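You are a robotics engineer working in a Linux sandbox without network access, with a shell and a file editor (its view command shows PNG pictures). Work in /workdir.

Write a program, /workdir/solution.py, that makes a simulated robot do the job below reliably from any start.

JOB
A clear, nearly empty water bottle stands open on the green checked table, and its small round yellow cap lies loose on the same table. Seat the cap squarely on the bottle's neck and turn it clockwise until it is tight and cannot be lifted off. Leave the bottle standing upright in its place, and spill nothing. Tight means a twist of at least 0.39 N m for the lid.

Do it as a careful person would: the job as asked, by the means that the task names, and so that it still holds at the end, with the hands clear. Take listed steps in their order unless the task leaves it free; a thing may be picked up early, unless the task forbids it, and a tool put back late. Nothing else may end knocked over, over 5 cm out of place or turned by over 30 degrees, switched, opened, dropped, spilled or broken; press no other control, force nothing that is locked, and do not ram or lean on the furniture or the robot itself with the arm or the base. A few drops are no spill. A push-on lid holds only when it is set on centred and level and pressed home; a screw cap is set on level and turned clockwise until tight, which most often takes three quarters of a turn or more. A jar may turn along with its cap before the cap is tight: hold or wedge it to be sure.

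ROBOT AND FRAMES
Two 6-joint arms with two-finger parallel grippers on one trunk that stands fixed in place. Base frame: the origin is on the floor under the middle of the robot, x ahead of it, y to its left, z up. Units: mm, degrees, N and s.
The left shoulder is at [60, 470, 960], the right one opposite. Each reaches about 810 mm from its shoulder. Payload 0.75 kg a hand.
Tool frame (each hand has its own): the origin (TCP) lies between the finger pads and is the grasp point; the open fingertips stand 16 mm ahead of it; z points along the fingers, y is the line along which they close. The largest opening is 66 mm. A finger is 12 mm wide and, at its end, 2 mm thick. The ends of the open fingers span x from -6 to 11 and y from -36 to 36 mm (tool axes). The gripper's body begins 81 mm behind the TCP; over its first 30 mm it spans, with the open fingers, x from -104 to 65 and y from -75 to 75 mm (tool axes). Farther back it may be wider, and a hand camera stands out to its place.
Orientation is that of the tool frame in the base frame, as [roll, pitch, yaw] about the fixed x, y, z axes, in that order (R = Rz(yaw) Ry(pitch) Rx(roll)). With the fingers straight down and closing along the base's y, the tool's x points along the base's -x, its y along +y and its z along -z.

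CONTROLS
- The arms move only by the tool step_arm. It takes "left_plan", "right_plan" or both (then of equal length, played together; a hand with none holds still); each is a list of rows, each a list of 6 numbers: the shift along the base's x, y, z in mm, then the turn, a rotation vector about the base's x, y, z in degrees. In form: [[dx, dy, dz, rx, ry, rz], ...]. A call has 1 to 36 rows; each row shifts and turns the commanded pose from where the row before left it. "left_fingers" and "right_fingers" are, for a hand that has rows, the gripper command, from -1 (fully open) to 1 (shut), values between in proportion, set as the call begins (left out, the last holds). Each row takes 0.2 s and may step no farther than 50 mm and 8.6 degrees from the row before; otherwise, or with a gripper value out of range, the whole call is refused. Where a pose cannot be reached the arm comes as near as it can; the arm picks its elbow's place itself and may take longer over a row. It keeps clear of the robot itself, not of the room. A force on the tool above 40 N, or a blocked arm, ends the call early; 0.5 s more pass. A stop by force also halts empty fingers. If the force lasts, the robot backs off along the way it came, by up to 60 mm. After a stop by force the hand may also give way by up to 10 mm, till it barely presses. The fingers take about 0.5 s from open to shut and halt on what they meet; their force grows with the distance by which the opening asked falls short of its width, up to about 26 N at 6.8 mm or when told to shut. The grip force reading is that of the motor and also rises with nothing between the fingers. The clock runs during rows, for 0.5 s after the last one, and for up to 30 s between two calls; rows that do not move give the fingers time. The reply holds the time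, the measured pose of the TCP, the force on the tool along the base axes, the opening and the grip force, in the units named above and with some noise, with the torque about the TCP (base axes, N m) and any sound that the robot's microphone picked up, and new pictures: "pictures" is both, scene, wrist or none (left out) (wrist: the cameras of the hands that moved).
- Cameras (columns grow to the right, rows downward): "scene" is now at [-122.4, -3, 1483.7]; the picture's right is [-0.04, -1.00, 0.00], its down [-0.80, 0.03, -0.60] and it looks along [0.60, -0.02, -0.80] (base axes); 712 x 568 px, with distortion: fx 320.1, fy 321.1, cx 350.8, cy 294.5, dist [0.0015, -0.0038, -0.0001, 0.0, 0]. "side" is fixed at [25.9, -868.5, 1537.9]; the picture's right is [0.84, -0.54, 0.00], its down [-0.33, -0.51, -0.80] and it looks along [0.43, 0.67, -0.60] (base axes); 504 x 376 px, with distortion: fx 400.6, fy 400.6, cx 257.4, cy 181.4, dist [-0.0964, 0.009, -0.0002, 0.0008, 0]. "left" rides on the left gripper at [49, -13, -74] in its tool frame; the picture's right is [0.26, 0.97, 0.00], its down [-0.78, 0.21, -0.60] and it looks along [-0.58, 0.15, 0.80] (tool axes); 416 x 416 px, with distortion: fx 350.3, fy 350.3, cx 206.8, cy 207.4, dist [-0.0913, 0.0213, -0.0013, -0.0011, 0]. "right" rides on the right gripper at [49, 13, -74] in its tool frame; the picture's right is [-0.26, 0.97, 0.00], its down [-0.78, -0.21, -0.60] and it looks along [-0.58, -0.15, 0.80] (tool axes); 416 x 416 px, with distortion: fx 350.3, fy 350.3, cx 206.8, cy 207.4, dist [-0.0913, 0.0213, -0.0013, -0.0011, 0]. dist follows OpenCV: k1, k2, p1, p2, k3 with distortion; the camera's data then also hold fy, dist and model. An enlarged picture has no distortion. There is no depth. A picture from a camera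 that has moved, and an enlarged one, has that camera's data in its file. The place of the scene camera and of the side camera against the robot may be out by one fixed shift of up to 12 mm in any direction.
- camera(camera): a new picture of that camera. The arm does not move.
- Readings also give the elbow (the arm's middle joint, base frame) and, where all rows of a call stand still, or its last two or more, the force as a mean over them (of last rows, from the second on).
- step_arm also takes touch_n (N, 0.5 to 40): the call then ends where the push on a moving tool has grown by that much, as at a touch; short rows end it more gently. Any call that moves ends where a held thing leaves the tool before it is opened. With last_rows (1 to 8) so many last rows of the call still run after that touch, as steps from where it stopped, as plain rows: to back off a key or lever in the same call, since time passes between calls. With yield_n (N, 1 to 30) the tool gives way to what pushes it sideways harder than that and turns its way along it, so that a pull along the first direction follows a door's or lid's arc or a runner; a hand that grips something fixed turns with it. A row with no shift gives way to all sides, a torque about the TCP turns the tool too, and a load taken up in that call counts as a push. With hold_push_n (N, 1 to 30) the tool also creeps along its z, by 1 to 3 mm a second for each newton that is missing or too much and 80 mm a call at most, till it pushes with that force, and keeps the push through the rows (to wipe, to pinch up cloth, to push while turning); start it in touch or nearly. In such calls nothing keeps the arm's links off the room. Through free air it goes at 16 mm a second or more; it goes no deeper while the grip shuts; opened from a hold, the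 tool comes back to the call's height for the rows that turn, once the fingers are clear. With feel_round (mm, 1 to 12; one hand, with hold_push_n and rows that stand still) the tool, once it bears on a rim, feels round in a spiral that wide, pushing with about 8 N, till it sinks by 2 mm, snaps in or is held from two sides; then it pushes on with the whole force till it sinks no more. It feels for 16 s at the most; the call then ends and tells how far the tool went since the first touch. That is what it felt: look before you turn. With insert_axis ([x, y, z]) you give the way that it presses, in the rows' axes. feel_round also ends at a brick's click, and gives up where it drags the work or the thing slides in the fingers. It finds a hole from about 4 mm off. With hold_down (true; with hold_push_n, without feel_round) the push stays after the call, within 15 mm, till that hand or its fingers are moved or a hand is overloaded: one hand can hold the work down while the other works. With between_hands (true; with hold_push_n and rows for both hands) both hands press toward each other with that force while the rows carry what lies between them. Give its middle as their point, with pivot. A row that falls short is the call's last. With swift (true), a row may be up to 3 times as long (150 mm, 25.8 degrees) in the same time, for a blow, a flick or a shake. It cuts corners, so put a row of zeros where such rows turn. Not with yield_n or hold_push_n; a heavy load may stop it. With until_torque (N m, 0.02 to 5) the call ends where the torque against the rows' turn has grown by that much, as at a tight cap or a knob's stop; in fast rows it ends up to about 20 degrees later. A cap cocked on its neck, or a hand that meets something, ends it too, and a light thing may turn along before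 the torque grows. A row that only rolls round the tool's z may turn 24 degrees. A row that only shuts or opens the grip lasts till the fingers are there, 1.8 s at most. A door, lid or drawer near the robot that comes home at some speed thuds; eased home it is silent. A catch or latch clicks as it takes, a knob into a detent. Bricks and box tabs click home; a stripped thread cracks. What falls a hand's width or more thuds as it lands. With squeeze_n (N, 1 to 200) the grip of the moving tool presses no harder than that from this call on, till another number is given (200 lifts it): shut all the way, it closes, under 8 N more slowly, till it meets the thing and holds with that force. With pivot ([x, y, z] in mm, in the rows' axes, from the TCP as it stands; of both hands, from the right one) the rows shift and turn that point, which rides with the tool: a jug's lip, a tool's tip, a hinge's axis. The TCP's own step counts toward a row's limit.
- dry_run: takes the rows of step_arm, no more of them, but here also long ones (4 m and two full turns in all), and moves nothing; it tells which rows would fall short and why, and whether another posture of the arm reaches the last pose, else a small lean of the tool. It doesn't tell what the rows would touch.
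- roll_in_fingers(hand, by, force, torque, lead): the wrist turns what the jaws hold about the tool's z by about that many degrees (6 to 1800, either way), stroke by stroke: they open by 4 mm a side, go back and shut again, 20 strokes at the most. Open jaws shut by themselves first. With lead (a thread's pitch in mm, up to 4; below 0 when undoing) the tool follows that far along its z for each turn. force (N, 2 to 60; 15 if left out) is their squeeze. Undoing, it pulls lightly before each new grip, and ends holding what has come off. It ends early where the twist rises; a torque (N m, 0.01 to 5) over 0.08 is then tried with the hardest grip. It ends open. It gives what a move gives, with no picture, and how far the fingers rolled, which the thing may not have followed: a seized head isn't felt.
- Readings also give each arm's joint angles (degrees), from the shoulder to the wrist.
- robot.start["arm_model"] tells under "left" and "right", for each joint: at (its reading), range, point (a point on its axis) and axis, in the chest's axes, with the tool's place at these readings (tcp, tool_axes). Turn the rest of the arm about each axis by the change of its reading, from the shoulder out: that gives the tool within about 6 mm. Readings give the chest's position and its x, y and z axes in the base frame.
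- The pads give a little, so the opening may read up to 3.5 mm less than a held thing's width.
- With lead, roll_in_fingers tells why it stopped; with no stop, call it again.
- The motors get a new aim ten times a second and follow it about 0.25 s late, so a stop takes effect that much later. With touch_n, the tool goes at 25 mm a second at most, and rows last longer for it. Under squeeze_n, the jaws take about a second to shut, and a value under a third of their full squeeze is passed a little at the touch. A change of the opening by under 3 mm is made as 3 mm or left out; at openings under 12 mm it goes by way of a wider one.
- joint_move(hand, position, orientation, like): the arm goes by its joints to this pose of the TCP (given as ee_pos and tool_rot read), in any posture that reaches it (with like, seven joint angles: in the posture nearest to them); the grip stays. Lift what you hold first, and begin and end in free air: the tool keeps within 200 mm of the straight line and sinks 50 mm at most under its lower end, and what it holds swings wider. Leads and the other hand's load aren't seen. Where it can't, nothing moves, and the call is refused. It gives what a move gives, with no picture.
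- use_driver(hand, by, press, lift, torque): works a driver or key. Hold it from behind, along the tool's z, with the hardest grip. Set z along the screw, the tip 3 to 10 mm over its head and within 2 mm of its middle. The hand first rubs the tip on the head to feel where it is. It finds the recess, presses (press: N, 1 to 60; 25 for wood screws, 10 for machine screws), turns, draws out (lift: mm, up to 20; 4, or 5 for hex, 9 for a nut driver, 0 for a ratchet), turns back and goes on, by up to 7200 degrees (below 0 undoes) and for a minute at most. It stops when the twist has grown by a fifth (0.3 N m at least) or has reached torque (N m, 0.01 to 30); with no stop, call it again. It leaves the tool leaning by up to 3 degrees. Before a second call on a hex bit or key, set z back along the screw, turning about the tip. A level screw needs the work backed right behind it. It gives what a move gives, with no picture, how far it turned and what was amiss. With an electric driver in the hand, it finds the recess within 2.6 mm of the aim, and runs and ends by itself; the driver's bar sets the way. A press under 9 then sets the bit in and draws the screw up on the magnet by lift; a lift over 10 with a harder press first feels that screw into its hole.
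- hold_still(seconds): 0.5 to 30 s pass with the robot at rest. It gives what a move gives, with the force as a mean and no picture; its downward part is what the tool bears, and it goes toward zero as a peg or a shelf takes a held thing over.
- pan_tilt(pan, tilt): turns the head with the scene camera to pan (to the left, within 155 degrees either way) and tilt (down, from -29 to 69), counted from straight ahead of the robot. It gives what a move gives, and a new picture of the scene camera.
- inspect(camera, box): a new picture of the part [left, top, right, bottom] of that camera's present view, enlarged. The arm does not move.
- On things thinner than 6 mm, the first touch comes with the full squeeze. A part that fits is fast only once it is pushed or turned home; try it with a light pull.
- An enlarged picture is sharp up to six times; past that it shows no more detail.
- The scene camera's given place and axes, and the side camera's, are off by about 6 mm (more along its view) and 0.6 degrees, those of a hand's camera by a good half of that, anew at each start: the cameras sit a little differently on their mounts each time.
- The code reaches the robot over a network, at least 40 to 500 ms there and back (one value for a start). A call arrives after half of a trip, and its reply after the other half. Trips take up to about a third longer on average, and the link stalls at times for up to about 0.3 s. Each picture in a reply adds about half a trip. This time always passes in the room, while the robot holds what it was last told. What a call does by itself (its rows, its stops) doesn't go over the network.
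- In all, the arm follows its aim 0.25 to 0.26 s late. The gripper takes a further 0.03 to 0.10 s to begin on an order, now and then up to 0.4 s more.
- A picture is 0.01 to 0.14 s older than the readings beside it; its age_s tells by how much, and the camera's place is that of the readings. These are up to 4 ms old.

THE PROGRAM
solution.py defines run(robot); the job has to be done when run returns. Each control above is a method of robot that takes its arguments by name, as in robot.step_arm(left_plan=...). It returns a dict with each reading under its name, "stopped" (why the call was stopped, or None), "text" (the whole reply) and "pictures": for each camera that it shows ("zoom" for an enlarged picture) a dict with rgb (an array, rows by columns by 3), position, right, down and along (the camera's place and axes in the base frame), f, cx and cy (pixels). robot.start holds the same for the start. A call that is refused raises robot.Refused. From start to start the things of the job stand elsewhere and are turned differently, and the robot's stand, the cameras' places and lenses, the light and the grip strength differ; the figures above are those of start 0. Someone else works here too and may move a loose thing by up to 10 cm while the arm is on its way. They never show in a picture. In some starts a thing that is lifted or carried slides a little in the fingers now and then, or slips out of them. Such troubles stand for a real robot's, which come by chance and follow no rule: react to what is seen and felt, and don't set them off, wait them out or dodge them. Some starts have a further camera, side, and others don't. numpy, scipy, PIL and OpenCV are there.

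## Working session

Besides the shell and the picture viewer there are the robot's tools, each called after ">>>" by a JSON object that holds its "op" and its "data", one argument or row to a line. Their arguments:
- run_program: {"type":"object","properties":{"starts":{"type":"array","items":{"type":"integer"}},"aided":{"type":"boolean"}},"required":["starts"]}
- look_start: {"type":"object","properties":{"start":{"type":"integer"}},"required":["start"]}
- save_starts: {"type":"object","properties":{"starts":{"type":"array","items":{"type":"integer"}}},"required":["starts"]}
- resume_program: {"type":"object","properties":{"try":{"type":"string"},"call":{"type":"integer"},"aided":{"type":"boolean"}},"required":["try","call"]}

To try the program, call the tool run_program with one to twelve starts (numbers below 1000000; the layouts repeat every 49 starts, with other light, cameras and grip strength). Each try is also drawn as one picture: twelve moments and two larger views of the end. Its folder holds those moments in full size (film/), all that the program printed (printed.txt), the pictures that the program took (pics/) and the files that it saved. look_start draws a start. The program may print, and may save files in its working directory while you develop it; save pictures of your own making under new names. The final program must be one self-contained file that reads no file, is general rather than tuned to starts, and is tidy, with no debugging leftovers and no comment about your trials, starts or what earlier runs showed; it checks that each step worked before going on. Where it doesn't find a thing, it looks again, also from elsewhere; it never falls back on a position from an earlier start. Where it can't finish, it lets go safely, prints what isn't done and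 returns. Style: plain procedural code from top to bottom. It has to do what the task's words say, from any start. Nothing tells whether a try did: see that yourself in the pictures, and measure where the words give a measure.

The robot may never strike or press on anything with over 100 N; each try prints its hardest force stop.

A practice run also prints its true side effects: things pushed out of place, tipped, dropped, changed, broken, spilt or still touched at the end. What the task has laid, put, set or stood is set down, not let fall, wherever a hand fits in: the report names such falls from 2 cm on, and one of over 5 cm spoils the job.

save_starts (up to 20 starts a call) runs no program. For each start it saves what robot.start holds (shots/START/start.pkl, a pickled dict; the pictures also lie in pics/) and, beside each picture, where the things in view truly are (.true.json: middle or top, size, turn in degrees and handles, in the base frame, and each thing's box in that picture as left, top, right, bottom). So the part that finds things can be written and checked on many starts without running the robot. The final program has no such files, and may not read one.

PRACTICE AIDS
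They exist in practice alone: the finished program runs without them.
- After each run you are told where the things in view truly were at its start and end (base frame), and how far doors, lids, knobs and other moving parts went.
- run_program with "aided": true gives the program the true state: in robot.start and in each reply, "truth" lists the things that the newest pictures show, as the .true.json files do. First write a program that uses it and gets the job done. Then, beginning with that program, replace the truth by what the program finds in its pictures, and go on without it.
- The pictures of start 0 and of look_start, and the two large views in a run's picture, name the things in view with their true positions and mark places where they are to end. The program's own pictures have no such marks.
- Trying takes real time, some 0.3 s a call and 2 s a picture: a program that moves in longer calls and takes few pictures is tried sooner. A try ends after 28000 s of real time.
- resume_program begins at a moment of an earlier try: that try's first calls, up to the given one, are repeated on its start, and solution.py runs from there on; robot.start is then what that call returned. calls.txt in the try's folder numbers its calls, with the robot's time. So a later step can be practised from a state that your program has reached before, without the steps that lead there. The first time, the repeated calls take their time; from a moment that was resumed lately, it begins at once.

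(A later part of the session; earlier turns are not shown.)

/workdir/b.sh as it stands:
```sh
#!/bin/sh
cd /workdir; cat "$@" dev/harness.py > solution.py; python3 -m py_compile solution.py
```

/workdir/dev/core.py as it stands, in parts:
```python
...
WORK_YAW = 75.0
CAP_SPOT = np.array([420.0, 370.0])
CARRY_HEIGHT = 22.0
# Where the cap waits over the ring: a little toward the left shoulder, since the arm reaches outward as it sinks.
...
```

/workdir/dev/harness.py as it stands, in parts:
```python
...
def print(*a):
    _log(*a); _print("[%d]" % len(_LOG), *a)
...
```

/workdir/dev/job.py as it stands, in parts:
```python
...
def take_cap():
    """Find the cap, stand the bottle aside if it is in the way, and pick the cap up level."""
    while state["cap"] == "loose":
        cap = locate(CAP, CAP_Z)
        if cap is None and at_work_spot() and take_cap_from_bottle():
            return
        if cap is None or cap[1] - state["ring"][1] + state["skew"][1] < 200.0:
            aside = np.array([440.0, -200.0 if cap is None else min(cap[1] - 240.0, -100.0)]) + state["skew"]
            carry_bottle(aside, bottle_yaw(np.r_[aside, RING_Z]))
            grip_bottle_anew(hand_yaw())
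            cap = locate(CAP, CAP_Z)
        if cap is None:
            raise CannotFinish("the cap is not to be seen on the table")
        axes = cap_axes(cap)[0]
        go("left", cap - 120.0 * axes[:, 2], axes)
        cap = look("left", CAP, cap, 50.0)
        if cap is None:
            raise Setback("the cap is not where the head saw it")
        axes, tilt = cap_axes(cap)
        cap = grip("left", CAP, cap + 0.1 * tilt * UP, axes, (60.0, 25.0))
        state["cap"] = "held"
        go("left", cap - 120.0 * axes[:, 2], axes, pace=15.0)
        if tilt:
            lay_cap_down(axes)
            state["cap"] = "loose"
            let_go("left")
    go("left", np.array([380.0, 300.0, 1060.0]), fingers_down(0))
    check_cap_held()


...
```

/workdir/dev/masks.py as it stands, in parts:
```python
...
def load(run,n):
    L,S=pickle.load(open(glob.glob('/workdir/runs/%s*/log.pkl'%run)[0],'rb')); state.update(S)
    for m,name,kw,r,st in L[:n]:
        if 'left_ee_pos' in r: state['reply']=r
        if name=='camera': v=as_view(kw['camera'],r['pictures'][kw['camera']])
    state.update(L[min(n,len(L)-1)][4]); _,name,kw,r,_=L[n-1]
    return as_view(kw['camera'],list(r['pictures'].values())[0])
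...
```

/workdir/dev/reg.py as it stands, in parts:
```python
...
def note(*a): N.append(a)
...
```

```bash
cd /workdir && ls shots | head -80 | tr '\n' ' ' && ls shots/0 shots/0/pics 2>/dev/null && python3 - <<'E'
import json,glob
for f in sorted(glob.glob('shots/34/**/*.true.json',recursive=True)):
    print(f); print(json.dumps(json.load(open(f)))[:1500])
E
```

```text
0 1 10 1000 11 12 13 14 147 15 16 17 18 19 2 20 21 22 23 24 25 26 27 28 29 3 30 31 32 33 34 35 36 37 38 39 4 40 41 42 43 44 45 46 47 48 49 5 50 5001 6 7 8 9 98 shots/0:
pics
start.pkl

shots/0/pics:
000_left.json
000_left.png
000_left.true.json
000_right.json
000_right.png
000_right.true.json
000_scene.json
000_scene.png
000_scene.true.json
000_side.json
000_side.png
000_side.true.json
shots/34/pics/000_left.true.json
{"time_s": 0.0, "things": [{"name": "water bottle", "centre": [338.0, -91.0, 856.0], "size": [64.0, 64.0, 213.0], "yaw": 15.0, "tilt": 0, "foot_top_z": [750.0, 963.0], "box": [-11, 31, 76, 124]}, {"name": "lid", "centre": [400.0, 50.0, 756.0], "size": [32.0, 32.0, 13.0], "yaw": -90.0, "tilt": 0, "foot_top_z": [750.0, 763.0], "box": [152, 128, 180, 156]}, {"name": "pen button", "centre": [487.0, -167.0, 755.0], "moves": "slides", "axis": [0.96, 0.29, 0.0], "now": -0.0, "shut_open": [0.0, 5.0]}, {"name": "ballpoint pen", "centre": [554.0, -148.0, 755.0], "size": [13.0, 11.0, 130.0], "yaw": -73.0, "tilt": 90, "foot_top_z": [748.0, 762.0]}, {"name": "printer power button", "centre": [655.0, -74.0, 796.0], "moves": "slides", "axis": [0.38, 0.07, -0.92], "now": -0.0, "shut_open": [0.0, 2.0], "box": [47, 296, 55, 303]}, {"name": "printer test button", "centre": [651.0, -55.0, 796.0], "moves": "slides", "axis": [0.38, 0.07, -0.92], "now": -0.0, "shut_open": [0.0, 2.0], "box": [61, 296, 67, 303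]}, {"name": "full paper roll", "centre": [618.0, 83.0, 778.0], "size": [41.0, 41.0, 57.0], "yaw": 60.0, "tilt": 0, "foot_top_z": [750.0, 807.0], "box": [146, 267, 178, 315]}, {"name": "printer feed button", "centre": [648.0, -37.0, 796.0], "moves": "slides", "axis": [0.38, 0.07, -0.92], "now": -0.0, "shut_open": [0.0, 2.0], "box": [73, 298, 81, 304]}]}
shots/34/pics/000_right.true.json
{"time_s": 0.0, "things": [{"name": "water bottle", "centre": [338.0, -91.0, 856.0], "size": [64.0, 64.0, 213.0], "yaw": 15.0, "tilt": 0, "foot_top_z": [750.0, 963.0], "box": [244, -10, 365, 110]}, {"name": "lid", "centre": [400.0, 50.0, 756.0], "size": [32.0, 32.0, 13.0], "yaw": -90.0, "tilt": 0, "foot_top_z": [750.0, 763.0], "box": [395, 41, 422, 75]}, {"name": "pen button", "centre": [487.0, -167.0, 755.0], "moves": "slides", "axis": [0.96, 0.29, 0.0], "now": -0.0, "shut_open": [0.0, 5.0], "box": [226, 162, 234, 171]}, {"name": "ballpoint pen", "centre": [554.0, -148.0, 755.0], "size": [13.0, 11.0, 130.0], "yaw": -73.0, "tilt": 90, "foot_top_z": [748.0, 762.0], "box": [228, 168, 273, 239]}, {"name": "printer power button", "centre": [655.0, -74.0, 796.0], "moves": "slides", "axis": [0.38, 0.07, -0.92], "now": -0.0, "shut_open": [0.0, 2.0], "box": [315, 267, 322, 274]}, {"name": "printer test button", "centre": [651.0, -55.0, 796.0], "moves": "slides", "axis": [0.38, 0.07, -0.92], "now": -0.0, "shut_open": [0.0, 2.0], "box": [328, 264, 336, 271]}, {"name": "full paper roll", "centre": [618.0, 83.0, 778.0], "size": [41.0, 41.0, 57.0], "yaw": 60.0, "tilt": 0, "foot_top_z": [750.0, 807.0]}, {"name": "printer feed button", "centre": [648.0, -37.0, 796.0], "moves": "slides", "axis": [0.38, 0.07, -0.92], "now": -0.0, "shut_open": [0.0, 2.0], "box": [341, 259, 349, 267]}]}
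shots/34/pics/000_scene.true.json
{"time_s": 0.0, "things": [{"name": "water bottle", "centre": [338.0, -91.0, 856.0], "size": [64.0, 64.0, 213.0], "yaw": 15.0, "tilt": 0, "foot_top_z": [750.0, 963.0], "box": [327, 202, 358, 283]}, {"name": "lid", "centre": [400.0, 50.0, 756.0], "size": [32.0, 32.0, 13.0], "yaw": -90.0, "tilt": 0, "foot_top_z": [750.0, 763.0], "box": [273, 252, 287, 265]}, {"name": "pen button", "centre": [487.0, -167.0, 755.0], "moves": "slides", "axis": [0.96, 0.29, 0.0], "now": -0.0, "shut_open": [0.0, 5.0]}, {"name": "ballpoint pen", "centre": [554.0, -148.0, 755.0], "size": [13.0, 11.0, 130.0], "yaw": -73.0, "tilt": 90, "foot_top_z": [748.0, 762.0], "box": [338, 185, 363, 218]}, {"name": "printer power button", "centre": [655.0, -74.0, 796.0], "moves": "slides", "axis": [0.38, 0.07, -0.92], "now": -0.0, "shut_open": [0.0, 2.0]}, {"name": "printer test button", "centre": [651.0, -55.0, 796.0], "moves": "slides", "axis": [0.38, 0.07, -0.92], "now": -0.0, "shut_open": [0.0, 2.0]}, {"name": "full paper roll", "centre": [618.0, 83.0, 778.0], "size": [41.0, 41.0, 57.0], "yaw": 60.0, "tilt": 0, "foot_top_z": [750.0, 807.0], "box": [248, 174, 263, 201]}, {"name": "printer feed button", "centre": [648.0, -37.0, 796.0], "moves": "slides", "axis": [0.38, 0.07, -0.92], "now": -0.0, "shut_open": [0.0, 2.0]}]}
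shots/34/pics/000_side.true.json
{"time_s": 0.0, "things": [{"name": "water bottle", "centre": [338.0, -91.0, 856.0], "size": [64.0, 64.0, 213.0], "yaw": 15.0, "tilt": 0, "foot_top_z": [750.0, 963.0], "box": [215, 248, 250, 288]}, {"name": "lid", "centre": [400.0, 50.0, 756.0], "size": [32.0, 32.0, 13.0], "yaw": -90.0, "tilt": 0, "foot_top_z": [750.0, 763.0], "box": [304, 260, 320, 275]}, {"name": "pen button", "centre": [487.0, -167.0, 755.0], "moves": "slides", "axis": [0.96, 0.29, 0.0], "now": -0.0, "shut_open": [0.0, 5.0]}, {"name": "ballpoint pen", "centre": [554.0, -148.0, 755.0], "size": [13.0, 11.0, 130.0], "yaw": -73.0, "tilt": 90, "foot_top_z": [748.0, 762.0], "box": [226, 352, 254, 384]}, {"name": "printer power button", "centre": [655.0, -74.0, 796.0], "moves": "slides", "axis": [0.38, 0.07, -0.92], "now": -0.0, "shut_open": [0.0, 2.0]}, {"name": "printer test button", "centre": [651.0, -55.0, 796.0], "moves": "slides", "axis": [0.38, 0.07, -0.92], "now": -0.0, "shut_open": [0.0, 2.0]}, {"name": "full paper roll", "centre": [618.0, 83.0, 778.0], "size": [41.0, 41.0, 57.0], "yaw": 60.0, "tilt": 0, "foot_top_z": [750.0, 807.0], "box": [359, 354, 388, 383]}, {"name": "printer feed button", "centre": [648.0, -37.0, 796.0], "moves": "slides", "axis": [0.38, 0.07, -0.92], "now": -0.0, "shut_open": [0.0, 2.0]}]}
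```

```bash
cd /workdir && cat dev/harness.py && ls runs | tail -15 && ls dev
```

```text
# ======================= development harness (not part of the final program)
import pickle as _pickle, time as _time
np.set_printoptions(precision=1, suppress=True, linewidth=170)
_LOG = []
_OUT = []
_print = print
def _log(*a):
    _OUT.append(" ".join(str(v) for v in a))
def print(*a):
    _log(*a); _print("[%d]" % len(_LOG), *a)
def note(*a):
    _log("   ", *a)
class _Spy:
    def __init__(s, robot):
        s._r = robot; s.start = robot.start; s.Refused = robot.Refused; s.n = 0
    def __getattr__(s, name):
        f = getattr(s._r, name)
        def g(**kw):
            r = f(**kw); s.n += 1
            _LOG.append((s.n, name, kw, r, {k: _pickle.loads(_pickle.dumps(state.get(k))) for k in ("lean", "mount", "ring", "cap", "lead")}))
            t = ""
            for th in r.get("truth") or []:
                if th["name"] in ("water bottle", "lid"):
                    t += " | %s %s y%s t%s" % (th["name"][-6:], [int(v) for v in th["centre"]], th.get("yaw"), th.get("tilt"))
            if name in ("camera", "inspect", "pan_tilt"):
                _log("%3d %s %s" % (s.n, name, list(kw.values())))
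            else:
                h = "left" if "left_plan" in kw or kw.get("hand") == "left" else "right"
                o = {k: v for k, v in kw.items() if not k.endswith("plan") and k not in ("squeeze_n", "pivot")}
                snd = [l for l in r["text"].split("\n") if "sound" in l or "hear" in l]
                _log("%3d %5.1f %s %s q7 %s F %s M %s op %s/%s %s %s %s%s" % (s.n, r["clock"], h[0].upper(), r[h + "_ee_pos"], r[h + "_joint angles"][6], r[h + "_force"], r[h + "_moment"], r[h + "_opening"], r[h + "_grasp_force"], o or "", (r["stopped"] or "")[:110], snd or "", t))
            return r
        return g
_run = run
def run(robot):
    try:
        _run(_Spy(robot))
    finally:
        open("full.txt", "w").write("\n".join(_OUT))
        _pickle.dump((_LOG, {k: v for k, v in state.items() if k not in ("robot", "cloth")}), open("log.pkl", "wb"))
033_start24
033_start25
033_start26
034_start33
034_start34
034_start35
034_start37
034_start38
034_start39
034_start41
034_start42
034_start43
034_start44
034_start45
034_start46
base.py
caphold.py
capslide.py
carry.py
cases.py
core.py
core_old.py
core_v1.py
core_v2.py
e1.py
e2.py
e20.py
e21.py
e22.py
e23.py
e24.py
e25.py
e26.py
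e27.py
e3.py
e30.py
e31.py
e32.py
ends.py
fz.py
harness.py
hitmap.py
job.py
job1.py
job2.py
job3.py
jobx.py
leftring.py
masks.py
moved.py
off.py
offneck.py
pic.py
reg.py
restore.py
showcase.py
slides.py
sum.py
tight.py
tile.py
vis.py
```

```bash
cd /workdir && cat > dev/layouts.py <<'E'
import json,glob,numpy as np
L={}
for s in range(49):
    T={}
    for f in glob.glob('shots/%d/pics/*.true.json'%s):
        for t in json.load(open(f))['things']: T[t['name']]=t
    L[s]=T
if __name__=='__main__':
    names=sorted({n for T in L.values() for n in T})
    print(names)
    for s,T in L.items():
        c=np.array(T['lid']['centre'][:2]) if 'lid' in T else None
        b=T['water bottle']['centre'][:2]
        pb=T.get('pen button',{}).get('centre')
        print(s,'cap',c,'bottle',b,'pen end',pb and pb[:2])
    T=L[34]
    for n in names:
        for s in L:
            if n in L[s]:
                t=L[s][n]; print(n, np.array(t['centre'][:2])-L[s]['lid']['centre'][:2], t.get('size'), t.get('yaw'), t.get('tilt'), t.get('foot_top_z')); break
E
python3 dev/layouts.py | cut -c1-200
```

```text
['ballpoint pen', 'full paper roll', 'lid', 'notebook leaf', 'pen button', 'printer feed button', 'printer power button', 'printer test button', 'water bottle']
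0 cap [500. 100.] bottle [586.0, 13.0] pen end None
1 cap [450. 150.] bottle [396.0, 62.0] pen end [537.0, -67.0]
2 cap [500.  50.] bottle [504.0, -99.0] pen end None
3 cap [500. 150.] bottle [519.0, 52.0] pen end [587.0, -67.0]
4 cap [450. 100.] bottle [429.0, 10.0] pen end [537.0, -117.0]
5 cap [400.  50.] bottle [312.0, -130.0] pen end [487.0, -167.0]
6 cap [450. 100.] bottle [395.0, -116.0] pen end None
7 cap [450.  50.] bottle [437.0, -146.0] pen end None
8 cap [400. 150.] bottle [415.0, 55.0] pen end [487.0, -67.0]
9 cap [450. 100.] bottle [417.0, -95.0] pen end [537.0, -117.0]
10 cap [400. 150.] bottle [384.0, -37.0] pen end [487.0, -67.0]
11 cap [500. 100.] bottle [604.0, 32.0] pen end None
12 cap [450. 150.] bottle [440.0, -99.0] pen end None
13 cap [450. 150.] bottle [447.0, -93.0] pen end None
14 cap [450. 100.] bottle [386.0, 5.0] pen end [537.0, -117.0]
15 cap [450. 150.] bottle [431.0, -91.0] pen end None
16 cap [450. 100.] bottle [475.0, -7.0] pen end [537.0, -117.0]
17 cap [450. 100.] bottle [492.0, -184.0] pen end None
18 cap [450. 150.] bottle [399.0, -126.0] pen end [537.0, -67.0]
19 cap [400.  50.] bottle [553.0, -45.0] pen end [487.0, -167.0]
20 cap [500. 100.] bottle [474.0, -108.0] pen end None
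21 cap [450.  50.] bottle [477.0, -77.0] pen end None
22 cap [400. 150.] bottle [393.0, -57.0] pen end None
23 cap [450. 100.] bottle [405.0, -96.0] pen end [537.0, -117.0]
24 cap [400. 150.] bottle [418.0, -142.0] pen end [487.0, -67.0]
25 cap [450.  50.] bottle [590.0, -33.0] pen end [537.0, -167.0]
26 cap [500. 100.] bottle [534.0, -100.0] pen end None
27 cap [450. 100.] bottle [358.0, -48.0] pen end [537.0, -117.0]
28 cap [500. 100.] bottle [409.0, -99.0] pen end [587.0, -117.0]
29 cap [400. 100.] bottle [418.0, -13.0] pen end [487.0, -117.0]
30 cap [500.  50.] bottle [412.0, -72.0] pen end None
31 cap [450. 150.] bottle [385.0, 61.0] pen end [537.0, -67.0]
32 cap [450. 100.] bottle [508.0, -183.0] pen end [537.0, -117.0]
33 cap [500. 100.] bottle [472.0, -129.0] pen end None
34 cap [400.  50.] bottle [338.0, -91.0] pen end [487.0, -167.0]
35 cap [500. 100.] bottle [410.0, -83.0] pen end [587.0, -117.0]
36 cap [400. 100.] bottle [359.0, -159.0] pen end [487.0, -117.0]
37 cap [450.  50.] bottle [456.0, -174.0] pen end None
38 cap [450.  50.] bottle [376.0, -64.0] pen end [537.0, -167.0]
39 cap [450. 150.] bottle [391.0, 28.0] pen end [537.0, -67.0]
40 cap [450. 150.] bottle [559.0, 98.0] pen end [537.0, -67.0]
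41 cap [450. 150.] bottle [406.0, -107.0] pen end None
42 cap [450. 100.] bottle [476.0, -34.0] pen end [537.0, -117.0]
43 cap [450.  50.] bottle [385.0, -64.0] pen end [537.0, -167.0]
44 cap [500. 100.] bottle [455.0, -99.0] pen end [587.0, -117.0]
45 cap [450. 100.] bottle [528.0, -1.0] pen end [537.0, -117.0]
46 cap [450. 100.] bottle [353.0, -103.0] pen end [537.0, -117.0]
47 cap [500. 100.] bottle [532.0, -132.0] pen end None
48 cap [400.  50.] bottle [364.0, -197.0] pen end [487.0, -167.0]
ballpoint pen [ 154. -198.] [13.0, 11.0, 130.0] -73.0 90 [748.0, 762.0]
full paper roll [218.  33.] [41.0, 41.0, 57.0] 60.0 0 [750.0, 807.0]
lid [0. 0.] [32.0, 32.0, 13.0] -90.0 0 [750.0, 763.0]
notebook leaf [ 204. -472.] None None None None
pen button [  87. -217.] None None None None
printer feed button [248. -87.] None None None None
printer power button [ 255. -124.] None None None None
printer test button [ 251. -105.] None None None None
water bottle [ 86. -87.] [64.0, 64.0, 213.0] -172.0 0 [750.0, 963.0]
```

View /workdir/start0/pics/000_scene.png

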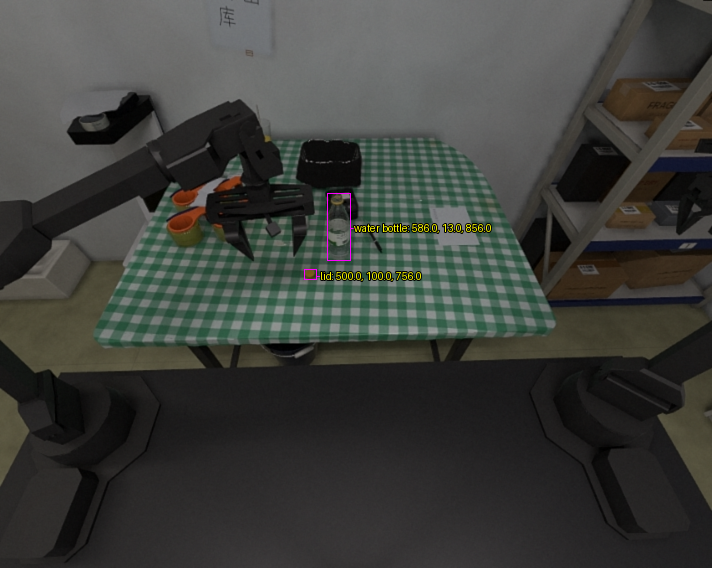

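```bash
cd /workdir && cat > dev/clear.py <<'E'
import sys; sys.path.insert(0,'dev')
import numpy as np
from layouts import L
def seg(a,b,n=60): return np.array(a)+np.linspace(0,1,n)[:,None]*(np.array(b)-a)
def dist(P,Q): return np.linalg.norm(P[:,None]-Q[None],axis=2).min()
for ax in (440,420,405,390):
    out=[]
    for s,T in L.items():
        c=np.array(T['lid']['centre'][:2]); h=np.array(T['water bottle']['centre'][:2])
        pen=seg(c+[85,-218],c+[221,-178]); W=np.array([425,140.])
        if c[1]-h[1]<200:
            a=np.array([ax,min(c[1]-240,-100)]); paths={'h-a':seg(h,a),'a-w':seg(a,W)}
            out.append((round(dist(paths['h-a'],c[None])-48),s,'h-a cap'))
        else: paths={'h-w':seg(h,W)}
        paths['w-h']=seg(W,h)
        for k,p in paths.items():
            out.append((round(dist(p,pen)-37),s,k))
            out.append((round(dist(p,(c+[218,33])[None])-53),s,k+' roll'))
    print(ax,sorted(out)[:12])
E
python3 dev/clear.py | cut -c1-400
python3 - <<'E'
import sys,pickle,numpy as np
sys.path.insert(0,'/workdir/dev')
import importlib.util
src=open('/workdir/dev/core.py').read()+open('/workdir/dev/job.py').read()+"\ndef note(*a): pass\n"
g={}; exec(src,g)
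for s in (0,34,10):
    st=pickle.load(open('/workdir/shots/%d/start.pkl'%s,'rb'))
    g['state'].update(gain={})
    v=g['as_view']('scene',st['pictures']['scene'])
    m=g['map_cloth'](v)['sharp'][...,3]
    xs=100+2*np.arange(m.shape[0])
    print(s,[ (y,int(xs[np.argmax(m[:,(y+600)//2]>0.9)])) for y in (-200,-100,0,140,370)])
for x in (440,405):
  for y in (-100,-140,-190,-200,-290):
    print(x,y,g['bottle_yaw'](np.array([x,y,949.])))
E
```

```text
440 [(-15, 19, 'h-a'), (5, 32, 'h-w'), (5, 32, 'w-h'), (9, 5, 'a-w'), (9, 19, 'a-w'), (9, 29, 'a-w'), (9, 34, 'a-w'), (10, 8, 'a-w'), (10, 10, 'a-w'), (11, 29, 'h-a'), (13, 5, 'h-a'), (13, 8, 'h-a')]
420 [(-4, 19, 'h-a'), (5, 32, 'h-w'), (5, 32, 'w-h'), (17, 26, 'h-w'), (17, 26, 'w-h'), (18, 17, 'h-w'), (18, 17, 'w-h'), (18, 47, 'h-w'), (18, 47, 'w-h'), (25, 25, 'h-a'), (27, 8, 'a-w'), (27, 10, 'a-w')]
405 [(3, 19, 'h-a'), (5, 32, 'h-w'), (5, 32, 'w-h'), (17, 26, 'h-w'), (17, 26, 'w-h'), (18, 17, 'h-w'), (18, 17, 'w-h'), (18, 47, 'h-w'), (18, 47, 'w-h'), (28, 24, 'h-w'), (28, 24, 'w-h'), (30, 25, 'h-a')]
390 [(5, 32, 'h-w'), (5, 32, 'w-h'), (10, 19, 'h-a'), (17, 26, 'h-w'), (17, 26, 'w-h'), (18, 17, 'h-w'), (18, 17, 'w-h'), (18, 47, 'h-w'), (18, 47, 'w-h'), (28, 24, 'h-w'), (28, 24, 'w-h'), (35, 25, 'h-a')]
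0 [(-200, 276), (-100, 278), (0, 278), (140, 280), (370, 284)]
34 [(-200, 230), (-100, 230), (0, 230), (140, 228), (370, 230)]
10 [(-200, 230), (-100, 228), (0, 228), (140, 226), (370, 228)]
440 -100 80
440 -140 80
440 -190 80
440 -200 80
440 -290 75
405 -100 85
405 -140 85
405 -190 85
405 -200 85
405 -290 80
```

```bash
cd /workdir && python3 - <<'E'
p='dev/core.py'; s=open(p).read()
s=s.replace("CAP_SPOT = np.array([420.0, 370.0])\n","ASIDE_X = 390.0\nCAP_SPOT = np.array([420.0, 370.0])\n")
open(p,'w').write(s)
p='dev/job.py'; s=open(p).read()
s=s.replace("aside = np.array([440.0, -200.0","aside = np.array([ASIDE_X, -200.0")
open(p,'w').write(s)
E
./b.sh dev/core.py dev/job.py && grep -n ASIDE_X solution.py; python3 -c "
print([l+49*k for k,l in zip(range(20,32),(19,34,29,8,10,5,32,40,11,25,3,47))])"
```

```text
26:ASIDE_X = 390.0
783:            aside = np.array([ASIDE_X, -200.0 if cap is None else min(cap[1] - 240.0, -100.0)]) + state["skew"]
[999, 1063, 1107, 1135, 1186, 1230, 1306, 1363, 1383, 1446, 1473, 1566]
```

>>> {"op": "run_program", "data": {
  "starts": [999,1063,1107,1135,1186,1230,1306,1363,1383,1446,1473,1566]
}}

```text
start 999: the program ran to its end; ended at 596 s after 483 calls; force stops 0; side effects: none; picture: runs/035_start999/film.png
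truly, at the start (base frame, mm): water bottle middle [553.0, -45.0, 856.0], turned 118.0 degrees; lid middle [400.0, 50.0, 756.0], turned -90.0 degrees; pen button middle [487.0, -167.0, 755.0], slid to -0.0 (shut 0.0, open 5.0); ballpoint pen middle [554.0, -148.0, 755.0], turned -73.0 degrees; full paper roll middle [618.0, 83.0, 778.0], turned 60.0 degrees; packing tape roll middle [594.0, 321.0, 776.0], turned -34.0 degrees; tape dispenser middle [627.0, 304.0, 783.0], turned -34.0 degrees
truly, at the end (base frame, mm): water bottle middle [555.0, -39.0, 856.0], turned 120.0 degrees; notebook leaf middle [604.0, -422.0, 750.0], its own corners [[511.0, -357.0, 750.0], [511.0, -487.0, 750.0], [696.0, -487.0, 752.0], [696.0, -357.0, 752.0]], 100% lying open; lid middle [555.0, -39.0, 960.0], turned 45.0 degrees; packing tape roll middle [577.0, 452.0, 776.0], turned -38.0 degrees; tape dispenser middle [609.0, 433.0, 783.0], turned -38.0 degrees; pen button middle [487.0, -167.0, 755.0], slid to -0.0 (shut 0.0, open 5.0); packing tape roll middle [594.0, 321.0, 776.0], turned -34.0 degrees; ballpoint pen middle [554.0, -148.0, 755.0], turned -73.0 degrees
truly, parts that move: pen button slides from 0 (shut) to 5 (open) mm: -0 at the start, -0 to -0 on the way, -0 at the end; dispenser roller turns from 0 (shut) to 360 (open) degrees: 0 at the start, 0 to 0 on the way, 0 at the end; printer power button slides from 0 (shut) to 2 (open) mm: -0 at the start, -0 to -0 on the way, -0 at the end; printer lid turns from 0 (shut) to 112 (open) degrees: 0.3 at the start, 0.3 to 0.3 on the way, 0.3 at the end; lid release button slides from 0 (shut) to 3 (open) mm: -0 at the start, -0 to -0 on the way, -0 at the end; printer test button slides from 0 (shut) to 2 (open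) mm: -0 at the start, -0 to -0 on the way, -0 at the end; printer feed button slides from 0 (shut) to 2 (open) mm: -0 at the start, -0 to -0 on the way, -0 at the end; dispenser roller turns from 0 (shut) to 360 (open) degrees: 0 at the start, 0 to 0 on the way, 0 at the end
[40] Gripping the bottle again: the bottle has slid in the fingers
[136] Gripping the bottle again: the bottle has slid in the fingers
[152] Gripping the bottle again: the bottle has slid in the fingers
[279] The cap is tight, with 0.52 N m.
[309] Gripping the bottle again: the bottle has slid in the fingers
[331] Gripping the bottle again: the bottle has slid in the fingers
[359] Gripping the bottle again: the bottle has slid in the fingers
[387] Gripping the bottle again: the bottle has slid in the fingers
[412] Gripping the bottle again: the bottle has slid in the fingers
[481] The bottle stands in its place, within 7 mm.

start 1063: the program ran to its end; ended at 476 s after 398 calls; force stops 0; side effects: none; picture: runs/035_start1063/film.png
truly, at the start (base frame, mm): water bottle middle [338.0, -91.0, 856.0], turned 15.0 degrees; lid middle [400.0, 50.0, 756.0], turned -90.0 degrees; pen button middle [487.0, -167.0, 755.0], slid to -0.0 (shut 0.0, open 5.0)
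truly, at the end (base frame, mm): water bottle middle [335.0, -89.0, 856.0], turned 19.0 degrees; lid middle [335.0, -89.0, 960.0], turned 67.0 degrees; notebook leaf middle [604.0, -421.0, 750.0], its own corners [[512.0, -357.0, 750.0], [512.0, -487.0, 750.0], [696.0, -486.0, 752.0], [696.0, -356.0, 752.0]], 100% lying open; packing tape roll middle [577.0, 452.0, 776.0], turned -38.0 degrees; tape dispenser middle [609.0, 433.0, 783.0], turned -38.0 degrees; pen button middle [487.0, -167.0, 755.0], slid to -0.0 (shut 0.0, open 5.0); packing tape roll middle [594.0, 321.0, 776.0], turned -34.0 degrees; ballpoint pen middle [554.0, -148.0, 755.0], turned -73.0 degrees; dispenser roller middle [638.0, 389.0, 780.0], turned to 0.0 degrees (shut 0.0, open 360.0); tape dispenser middle [627.0, 304.0, 783.0], turned -34.0 degrees
truly, parts that move: pen button slides from 0 (shut) to 5 (open) mm: -0 at the start, -0 to -0 on the way, -0 at the end; dispenser roller turns from 0 (shut) to 360 (open) degrees: 0 at the start, 0 to 0 on the way, 0 at the end; printer power button slides from 0 (shut) to 2 (open) mm: -0 at the start, -0 to -0 on the way, -0 at the end; printer test button slides from 0 (shut) to 2 (open) mm: -0 at the start, -0 to -0 on the way, -0 at the end; printer feed button slides from 0 (shut) to 2 (open) mm: -0 at the start, -0 to -0 on the way, -0 at the end; printer lid turns from 0 (shut) to 112 (open) degrees: 0.3 at the start, 0.3 to 0.3 on the way, 0.3 at the end; lid release button slides from 0 (shut) to 3 (open) mm: -0 at the start, -0 to -0 on the way, -0 at the end; dispenser roller turns from 0 (shut) to 360 (open) degrees: 0 at the start, 0 to 0 on the way, 0 at the end
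[95] Gripping the bottle again: the bottle has slid in the fingers
[138] Gripping the bottle again: the bottle has slid in the fingers
[176] Gripping the bottle again: the bottle has slid in the fingers
[202] Gripping the bottle again: the bottle has slid in the fingers
[329] The cap is tight, with 0.54 N m.
[396] The bottle stands in its place, within 4 mm.

start 1107: the program ran to its end; ended at 397 s after 344 calls; force stops 0; side effects: none; picture: runs/035_start1107/film.png
truly, at the start (base frame, mm): water bottle middle [418.0, -13.0, 856.0], turned -148.0 degrees; lid middle [400.0, 100.0, 756.0], turned -90.0 degrees; pen button middle [487.0, -117.0, 755.0], slid to -0.0 (shut 0.0, open 5.0); ballpoint pen middle [554.0, -98.0, 755.0], turned -73.0 degrees; full paper roll middle [618.0, 133.0, 778.0], turned 60.0 degrees; packing tape roll middle [594.0, 371.0, 776.0], turned -34.0 degrees
truly, at the end (base frame, mm): water bottle middle [413.0, -6.0, 856.0], turned -150.0 degrees; notebook leaf middle [604.0, -371.0, 750.0], its own corners [[512.0, -307.0, 750.0], [512.0, -437.0, 750.0], [696.0, -436.0, 752.0], [696.0, -306.0, 752.0]], 100% lying open; lid middle [413.0, -6.0, 960.0], turned 53.0 degrees; packing tape roll middle [577.0, 502.0, 776.0], turned -38.0 degrees; pen button middle [487.0, -117.0, 755.0], slid to -0.0 (shut 0.0, open 5.0); packing tape roll middle [594.0, 371.0, 776.0], turned -34.0 degrees; tape dispenser middle [609.0, 483.0, 783.0], turned -38.0 degrees; tape dispenser middle [627.0, 354.0, 783.0], turned -34.0 degrees
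truly, parts that move: pen button slides from 0 (shut) to 5 (open) mm: -0 at the start, -0 to -0 on the way, -0 at the end; dispenser roller turns from 0 (shut) to 360 (open) degrees: 0 at the start, 0 to 0 on the way, 0 at the end; printer power button slides from 0 (shut) to 2 (open) mm: -0 at the start, -0 to -0 on the way, -0 at the end; printer test button slides from 0 (shut) to 2 (open) mm: -0 at the start, -0 to -0 on the way, -0 at the end; printer feed button slides from 0 (shut) to 2 (open) mm: -0 at the start, -0 to -0 on the way, -0 at the end; lid release button slides from 0 (shut) to 3 (open) mm: -0 at the start, -0 to -0 on the way, -0 at the end; printer lid turns from 0 (shut) to 112 (open) degrees: 0.3 at the start, 0.3 to 0.3 on the way, 0.3 at the end; dispenser roller turns from 0 (shut) to 360 (open) degrees: 0 at the start, 0 to 0 on the way, 0 at the end
[110] Gripping the bottle again: the bottle has slid in the fingers
[238] The cap is tight, with 0.55 N m.
[281] Gripping the bottle again: the bottle has slid in the fingers
[342] The bottle stands in its place, within 9 mm.

start 1135: the program ran to its end; ended at 442 s after 330 calls; force stops 0; side effects: none; picture: runs/035_start1135/film.png
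truly, at the start (base frame, mm): water bottle middle [415.0, 55.0, 856.0], turned -92.0 degrees; lid middle [400.0, 150.0, 756.0], turned -90.0 degrees; pen button middle [487.0, -67.0, 755.0], slid to -0.0 (shut 0.0, open 5.0); ballpoint pen middle [554.0, -48.0, 755.0], turned -73.0 degrees
truly, at the end (base frame, mm): water bottle middle [413.0, 60.0, 856.0], turned -93.0 degrees; notebook leaf middle [604.0, -321.0, 750.0], its own corners [[512.0, -257.0, 750.0], [512.0, -387.0, 750.0], [696.0, -386.0, 752.0], [696.0, -256.0, 752.0]], 100% lying open; lid middle [413.0, 60.0, 960.0], turned 51.0 degrees; packing tape roll middle [594.0, 421.0, 776.0], turned -34.0 degrees; packing tape roll middle [577.0, 552.0, 776.0], turned -38.0 degrees; tape dispenser middle [627.0, 404.0, 783.0], turned -34.0 degrees; tape dispenser middle [609.0, 533.0, 783.0], turned -38.0 degrees
truly, parts that move: pen button slides from 0 (shut) to 5 (open) mm: -0 at the start, -0 to -0 on the way, -0 at the end; printer power button slides from 0 (shut) to 2 (open) mm: -0 at the start, -0 to -0 on the way, -0 at the end; printer test button slides from 0 (shut) to 2 (open) mm: -0 at the start, -0 to -0 on the way, -0 at the end; printer feed button slides from 0 (shut) to 2 (open) mm: -0 at the start, -0 to -0 on the way, -0 at the end; lid release button slides from 0 (shut) to 3 (open) mm: -0 at the start, -0 to -0 on the way, -0 at the end; printer lid turns from 0 (shut) to 112 (open) degrees: 0.3 at the start, 0.3 to 0.3 on the way, 0.3 at the end; dispenser roller turns from 0 (shut) to 360 (open) degrees: 0 at the start, 0 to 0 on the way, 0 at the end; dispenser roller turns from 0 (shut) to 360 (open) degrees: 0 at the start, 0 to 0 on the way, 0 at the end
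[55] Gripping the bottle again: the bottle has slid in the fingers
[133] Gripping the bottle again: the bottle has slid in the fingers
[268] The cap is tight, with 0.53 N m.
[328] The bottle stands in its place, within 6 mm.

start 1186: the program ran to its end; ended at 362 s after 274 calls; force stops 0; side effects: none; picture: runs/035_start1186/film.png
truly, at the start (base frame, mm): water bottle middle [384.0, -37.0, 856.0], turned -166.0 degrees; lid middle [400.0, 150.0, 756.0], turned -90.0 degrees; pen button middle [487.0, -67.0, 755.0], slid to -0.0 (shut 0.0, open 5.0); ballpoint pen middle [554.0, -48.0, 755.0], turned -73.0 degrees; full paper roll middle [618.0, 183.0, 778.0], turned 60.0 degrees; printer feed button middle [648.0, 63.0, 796.0], slid to -0.0 (shut 0.0, open 2.0)
truly, at the end (base frame, mm): water bottle middle [388.0, -39.0, 856.0], turned -170.0 degrees; lid middle [388.0, -39.0, 960.0], turned 56.0 degrees; notebook leaf middle [604.0, -322.0, 750.0], its own corners [[511.0, -257.0, 750.0], [511.0, -387.0, 750.0], [696.0, -387.0, 752.0], [696.0, -257.0, 752.0]], 100% lying open; packing tape roll middle [594.0, 421.0, 776.0], turned -34.0 degrees; packing tape roll middle [577.0, 552.0, 776.0], turned -38.0 degrees; tape dispenser middle [627.0, 404.0, 783.0], turned -34.0 degrees; tape dispenser middle [609.0, 533.0, 783.0], turned -38.0 degrees
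truly, parts that move: pen button slides from 0 (shut) to 5 (open) mm: -0 at the start, -0 to -0 on the way, -0 at the end; printer feed button slides from 0 (shut) to 2 (open) mm: -0 at the start, -0 to -0 on the way, -0 at the end; printer power button slides from 0 (shut) to 2 (open) mm: -0 at the start, -0 to -0 on the way, -0 at the end; printer test button slides from 0 (shut) to 2 (open) mm: -0 at the start, -0 to -0 on the way, -0 at the end; printer lid turns from 0 (shut) to 112 (open) degrees: 0.3 at the start, 0.3 to 0.3 on the way, 0.3 at the end; lid release button slides from 0 (shut) to 3 (open) mm: -0 at the start, -0 to -0 on the way, -0 at the end; dispenser roller turns from 0 (shut) to 360 (open) degrees: 0 at the start, 0 to 0 on the way, 0 at the end; dispenser roller turns from 0 (shut) to 360 (open) degrees: 0 at the start, 0 to 0 on the way, 0 at the end
[213] The cap is tight, with 0.57 N m.
[272] The bottle stands in its place, within 5 mm.

start 1230: the program ran to its end; ended at 472 s after 290 calls; force stops 0; side effects: none; picture: runs/035_start1230/film.png
truly, at the start (base frame, mm): water bottle middle [312.0, -130.0, 856.0], turned 48.0 degrees; lid middle [400.0, 50.0, 756.0], turned -90.0 degrees; pen button middle [487.0, -167.0, 755.0], slid to -0.0 (shut 0.0, open 5.0); ballpoint pen middle [554.0, -148.0, 755.0], turned -73.0 degrees; full paper roll middle [618.0, 83.0, 778.0], turned 60.0 degrees
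truly, at the end (base frame, mm): water bottle middle [312.0, -130.0, 856.0], turned 48.0 degrees; lid middle [312.0, -130.0, 960.0], turned 80.0 degrees; notebook leaf middle [604.0, -422.0, 750.0], its own corners [[511.0, -357.0, 750.0], [511.0, -487.0, 750.0], [696.0, -487.0, 752.0], [696.0, -357.0, 752.0]], 100% lying open; pen button middle [487.0, -167.0, 755.0], slid to -0.0 (shut 0.0, open 5.0); packing tape roll middle [577.0, 452.0, 776.0], turned -38.0 degrees; tape dispenser middle [609.0, 433.0, 783.0], turned -38.0 degrees; ballpoint pen middle [554.0, -148.0, 755.0], turned -73.0 degrees; packing tape roll middle [594.0, 321.0, 776.0], turned -34.0 degrees
truly, parts that move: pen button slides from 0 (shut) to 5 (open) mm: -0 at the start, -0 to -0 on the way, -0 at the end; dispenser roller turns from 0 (shut) to 360 (open) degrees: 0 at the start, 0 to 0 on the way, 0 at the end; printer feed button slides from 0 (shut) to 2 (open) mm: -0 at the start, -0 to -0 on the way, -0 at the end; lid release button slides from 0 (shut) to 3 (open) mm: -0 at the start, -0 to -0 on the way, -0 at the end; printer lid turns from 0 (shut) to 112 (open) degrees: 0.3 at the start, 0.3 to 0.3 on the way, 0.3 at the end; printer power button slides from 0 (shut) to 2 (open) mm: -0 at the start, -0 to -0 on the way, -0 at the end; printer test button slides from 0 (shut) to 2 (open) mm: -0 at the start, -0 to -0 on the way, -0 at the end; dispenser roller turns from 0 (shut) to 360 (open) degrees: 0 at the start, 0 to 0 on the way, 0 at the end
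[215] The cap is tight, with 0.58 N m.
[288] The bottle stands in its place, within 2 mm.

start 1306: the program ran to its end; ended at 330 s after 268 calls; force stops 0; side effects: none; picture: runs/035_start1306/film.png
truly, at the start (base frame, mm): water bottle middle [508.0, -183.0, 856.0], turned -114.0 degrees; lid middle [450.0, 100.0, 756.0], turned -90.0 degrees; pen button middle [537.0, -117.0, 755.0], slid to -0.0 (shut 0.0, open 5.0)
truly, at the end (base frame, mm): water bottle middle [507.0, -179.0, 856.0], turned -123.0 degrees; lid middle [507.0, -179.0, 960.0], turned 46.0 degrees; notebook leaf middle [654.0, -371.0, 750.0], its own corners [[562.0, -307.0, 750.0], [562.0, -437.0, 750.0], [746.0, -436.0, 752.0], [746.0, -306.0, 752.0]], 100% lying open
truly, parts that move: pen button slides from 0 (shut) to 5 (open) mm: -0 at the start, -0 to -0 on the way, -0 at the end; printer power button slides from 0 (shut) to 2 (open) mm: -0 at the start, -0 to -0 on the way, -0 at the end; printer lid turns from 0 (shut) to 112 (open) degrees: 0.3 at the start, 0.3 to 0.3 on the way, 0.3 at the end; lid release button slides from 0 (shut) to 3 (open) mm: -0 at the start, -0 to -0 on the way, -0 at the end; printer test button slides from 0 (shut) to 2 (open) mm: -0 at the start, -0 to -0 on the way, -0 at the end; printer feed button slides from 0 (shut) to 2 (open) mm: -0 at the start, -0 to -0 on the way, -0 at the end; dispenser roller turns from 0 (shut) to 360 (open) degrees: 0 at the start, 0 to 0 on the way, 0 at the end; dispenser roller turns from 0 (shut) to 360 (open) degrees: 0 at the start, 0 to 0 on the way, 0 at the end
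[190] The cap is tight, with 0.57 N m.
[266] The bottle stands in its place, within 5 mm.

start 1363: the program ran to its end; ended at 335 s after 292 calls; force stops 0; side effects: none; picture: runs/035_start1363/film.png
truly, at the start (base frame, mm): water bottle middle [559.0, 98.0, 856.0], turned -136.0 degrees; lid middle [450.0, 150.0, 756.0], turned -90.0 degrees; pen button middle [537.0, -67.0, 755.0], slid to -0.0 (shut 0.0, open 5.0); full paper roll middle [668.0, 183.0, 778.0], turned 60.0 degrees; ballpoint pen middle [604.0, -48.0, 755.0], turned -73.0 degrees
truly, at the end (base frame, mm): water bottle middle [559.0, 99.0, 856.0], turned -135.0 degrees; lid middle [559.0, 99.0, 960.0], turned 41.0 degrees; notebook leaf middle [654.0, -322.0, 750.0], its own corners [[561.0, -257.0, 750.0], [561.0, -387.0, 750.0], [746.0, -387.0, 752.0], [746.0, -257.0, 752.0]], 100% lying open
truly, parts that move: pen button slides from 0 (shut) to 5 (open) mm: -0 at the start, -0 to -0 on the way, -0 at the end; printer power button slides from 0 (shut) to 2 (open) mm: -0 at the start, -0 to -0 on the way, -0 at the end; printer test button slides from 0 (shut) to 2 (open) mm: -0 at the start, -0 to -0 on the way, -0 at the end; printer feed button slides from 0 (shut) to 2 (open) mm: -0 at the start, -0 to -0 on the way, -0 at the end; printer lid turns from 0 (shut) to 112 (open) degrees: 0.3 at the start, 0.3 to 0.3 on the way, 0.3 at the end; lid release button slides from 0 (shut) to 3 (open) mm: -0 at the start, -0 to -0 on the way, -0 at the end; dispenser roller turns from 0 (shut) to 360 (open) degrees: 0 at the start, 0 to 0 on the way, 0 at the end; dispenser roller turns from 0 (shut) to 360 (open) degrees: 0 at the start, 0 to 0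 on the way, 0 at the end
[226] The cap is tight, with 0.58 N m.
[290] The bottle stands in its place, within 3 mm.

start 1383: the program ran to its end; ended at 445 s after 389 calls; force stops 0; side effects: none; picture: runs/035_start1383/film.png
truly, at the start (base frame, mm): water bottle middle [604.0, 32.0, 856.0], turned -126.0 degrees; lid middle [500.0, 100.0, 756.0], turned -90.0 degrees
truly, at the end (base frame, mm): water bottle middle [604.0, 32.0, 856.0], turned -131.0 degrees
truly, parts that move: printer power button slides from 0 (shut) to 2 (open) mm: -0 at the start, -0 to -0 on the way, -0 at the end; printer test button slides from 0 (shut) to 2 (open) mm: -0 at the start, -0 to -0 on the way, -0 at the end; printer feed button slides from 0 (shut) to 2 (open) mm: -0 at the start, -0 to -0 on the way, -0 at the end; printer lid turns from 0 (shut) to 112 (open) degrees: 0.3 at the start, 0.3 to 0.3 on the way, 0.3 at the end; dispenser roller turns from 0 (shut) to 360 (open) degrees: 0 at the start, 0 to 0 on the way, 0 at the end; pen button slides from 0 (shut) to 5 (open) mm: -0 at the start, -0 to -0 on the way, -0 at the end; dispenser roller turns from 0 (shut) to 360 (open) degrees: 0 at the start, 0 to 0 on the way, 0 at the end; dispenser roller turns from 0 (shut) to 360 (open) degrees: 0 at the start, 0 to 0 on the way, 0 at the end
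[46] Gripping the bottle again: the bottle has slid in the fingers
[79] Gripping the bottle again: the bottle has slid in the fingers
[101] Gripping the bottle again: the bottle has slid in the fingers
[195] Gripping the bottle again: the bottle has slid in the fingers
[318] The cap is tight, with 0.57 N m.
[387] The bottle stands in its place, within 1 mm.

start 1446: the program ran to its end; ended at 337 s after 295 calls; force stops 0; side effects: none; picture: runs/035_start1446/film.png
truly, at the start (base frame, mm): water bottle middle [590.0, -33.0, 856.0], turned -175.0 degrees; lid middle [450.0, 50.0, 756.0], turned -90.0 degrees; pen button middle [537.0, -167.0, 755.0], slid to -0.0 (shut 0.0, open 5.0); ballpoint pen middle [604.0, -148.0, 755.0], turned -73.0 degrees
truly, at the end (base frame, mm): water bottle middle [592.0, -27.0, 856.0], turned 177.0 degrees; pen button middle [537.0, -167.0, 755.0], slid to -0.0 (shut 0.0, open 5.0); notebook leaf middle [654.0, -421.0, 750.0], its own corners [[562.0, -357.0, 750.0], [562.0, -487.0, 750.0], [746.0, -486.0, 752.0], [746.0, -356.0, 752.0]], 100% lying open; lid middle [592.0, -27.0, 960.0], turned 48.0 degrees; packing tape roll middle [627.0, 452.0, 776.0], turned -38.0 degrees; ballpoint pen middle [604.0, -148.0, 755.0], turned -73.0 degrees
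truly, parts that move: pen button slides from 0 (shut) to 5 (open) mm: -0 at the start, -0 to -0 on the way, -0 at the end; printer power button slides from 0 (shut) to 2 (open) mm: -0 at the start, -0 to -0 on the way, -0 at the end; printer test button slides from 0 (shut) to 2 (open) mm: -0 at the start, -0 to -0 on the way, -0 at the end; printer feed button slides from 0 (shut) to 2 (open) mm: -0 at the start, -0 to -0 on the way, -0 at the end; printer lid turns from 0 (shut) to 112 (open) degrees: 0.3 at the start, 0.3 to 0.3 on the way, 0.3 at the end; lid release button slides from 0 (shut) to 3 (open) mm: -0 at the start, -0 to -0 on the way, -0 at the end; dispenser roller turns from 0 (shut) to 360 (open) degrees: 0 at the start, 0 to 0 on the way, 0 at the end; dispenser roller turns from 0 (shut) to 360 (open) degrees: 0 at the start, 0 to 0 on the way, 0 at the end
[224] The cap is tight, with 0.59 N m.
[293] The bottle stands in its place, within 7 mm.

start 1473: the program ran to its end; ended at 329 s after 290 calls; force stops 0; side effects: none; picture: runs/035_start1473/film.png
truly, at the start (base frame, mm): water bottle middle [519.0, 52.0, 856.0], turned 63.0 degrees; lid middle [500.0, 150.0, 756.0], turned -90.0 degrees; pen button middle [587.0, -67.0, 755.0], slid to -0.0 (shut 0.0, open 5.0)
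truly, at the end (base frame, mm): water bottle middle [518.0, 56.0, 856.0], turned 59.0 degrees; lid middle [518.0, 56.0, 960.0], turned 44.0 degrees
truly, parts that move: pen button slides from 0 (shut) to 5 (open) mm: -0 at the start, -0 to -0 on the way, -0 at the end; printer power button slides from 0 (shut) to 2 (open) mm: -0 at the start, -0 to -0 on the way, -0 at the end; printer test button slides from 0 (shut) to 2 (open) mm: -0 at the start, -0 to -0 on the way, -0 at the end; printer feed button slides from 0 (shut) to 2 (open) mm: -0 at the start, -0 to -0 on the way, -0 at the end; lid release button slides from 0 (shut) to 3 (open) mm: -0 at the start, -0 to -0 on the way, -0 at the end; printer lid turns from 0 (shut) to 112 (open) degrees: 0.3 at the start, 0.3 to 0.3 on the way, 0.3 at the end; dispenser roller turns from 0 (shut) to 360 (open) degrees: 0 at the start, 0 to 0 on the way, 0 at the end; dispenser roller turns from 0 (shut) to 360 (open) degrees: 0 at the start, 0 to 0 on the way, 0 at the end
[223] The cap is tight, with 0.54 N m.
[288] The bottle stands in its place, within 5 mm.

start 1566: the program ran to its end; ended at 409 s after 284 calls; force stops 0; side effects: none; picture: runs/035_start1566/film.png
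truly, at the start (base frame, mm): water bottle middle [532.0, -132.0, 856.0], turned 4.0 degrees; lid middle [500.0, 100.0, 756.0], turned -90.0 degrees
truly, at the end (base frame, mm): water bottle middle [532.0, -128.0, 856.0], turned 4.0 degrees; lid middle [532.0, -128.0, 960.0], turned 50.0 degrees
truly, parts that move: printer power button slides from 0 (shut) to 2 (open) mm: -0 at the start, -0 to -0 on the way, -0 at the end; pen button slides from 0 (shut) to 5 (open) mm: -0 at the start, -0 to -0 on the way, -0 at the end; printer test button slides from 0 (shut) to 2 (open) mm: -0 at the start, -0 to -0 on the way, -0 at the end; printer feed button slides from 0 (shut) to 2 (open) mm: -0 at the start, -0 to -0 on the way, -0 at the end; printer lid turns from 0 (shut) to 112 (open) degrees: 0.3 at the start, 0.3 to 0.3 on the way, 0.3 at the end; lid release button slides from 0 (shut) to 3 (open) mm: -0 at the start, -0 to -0 on the way, -0 at the end; dispenser roller turns from 0 (shut) to 360 (open) degrees: 0 at the start, 0 to 0 on the way, 0 at the end; dispenser roller turns from 0 (shut) to 360 (open) degrees: 0 at the start, 0 to 0 on the way, 0 at the end
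[182] The cap is tight, with 0.56 N m.
[211] Gripping the bottle again: the bottle has slid in the fingers
[282] The bottle stands in its place, within 5 mm.
```

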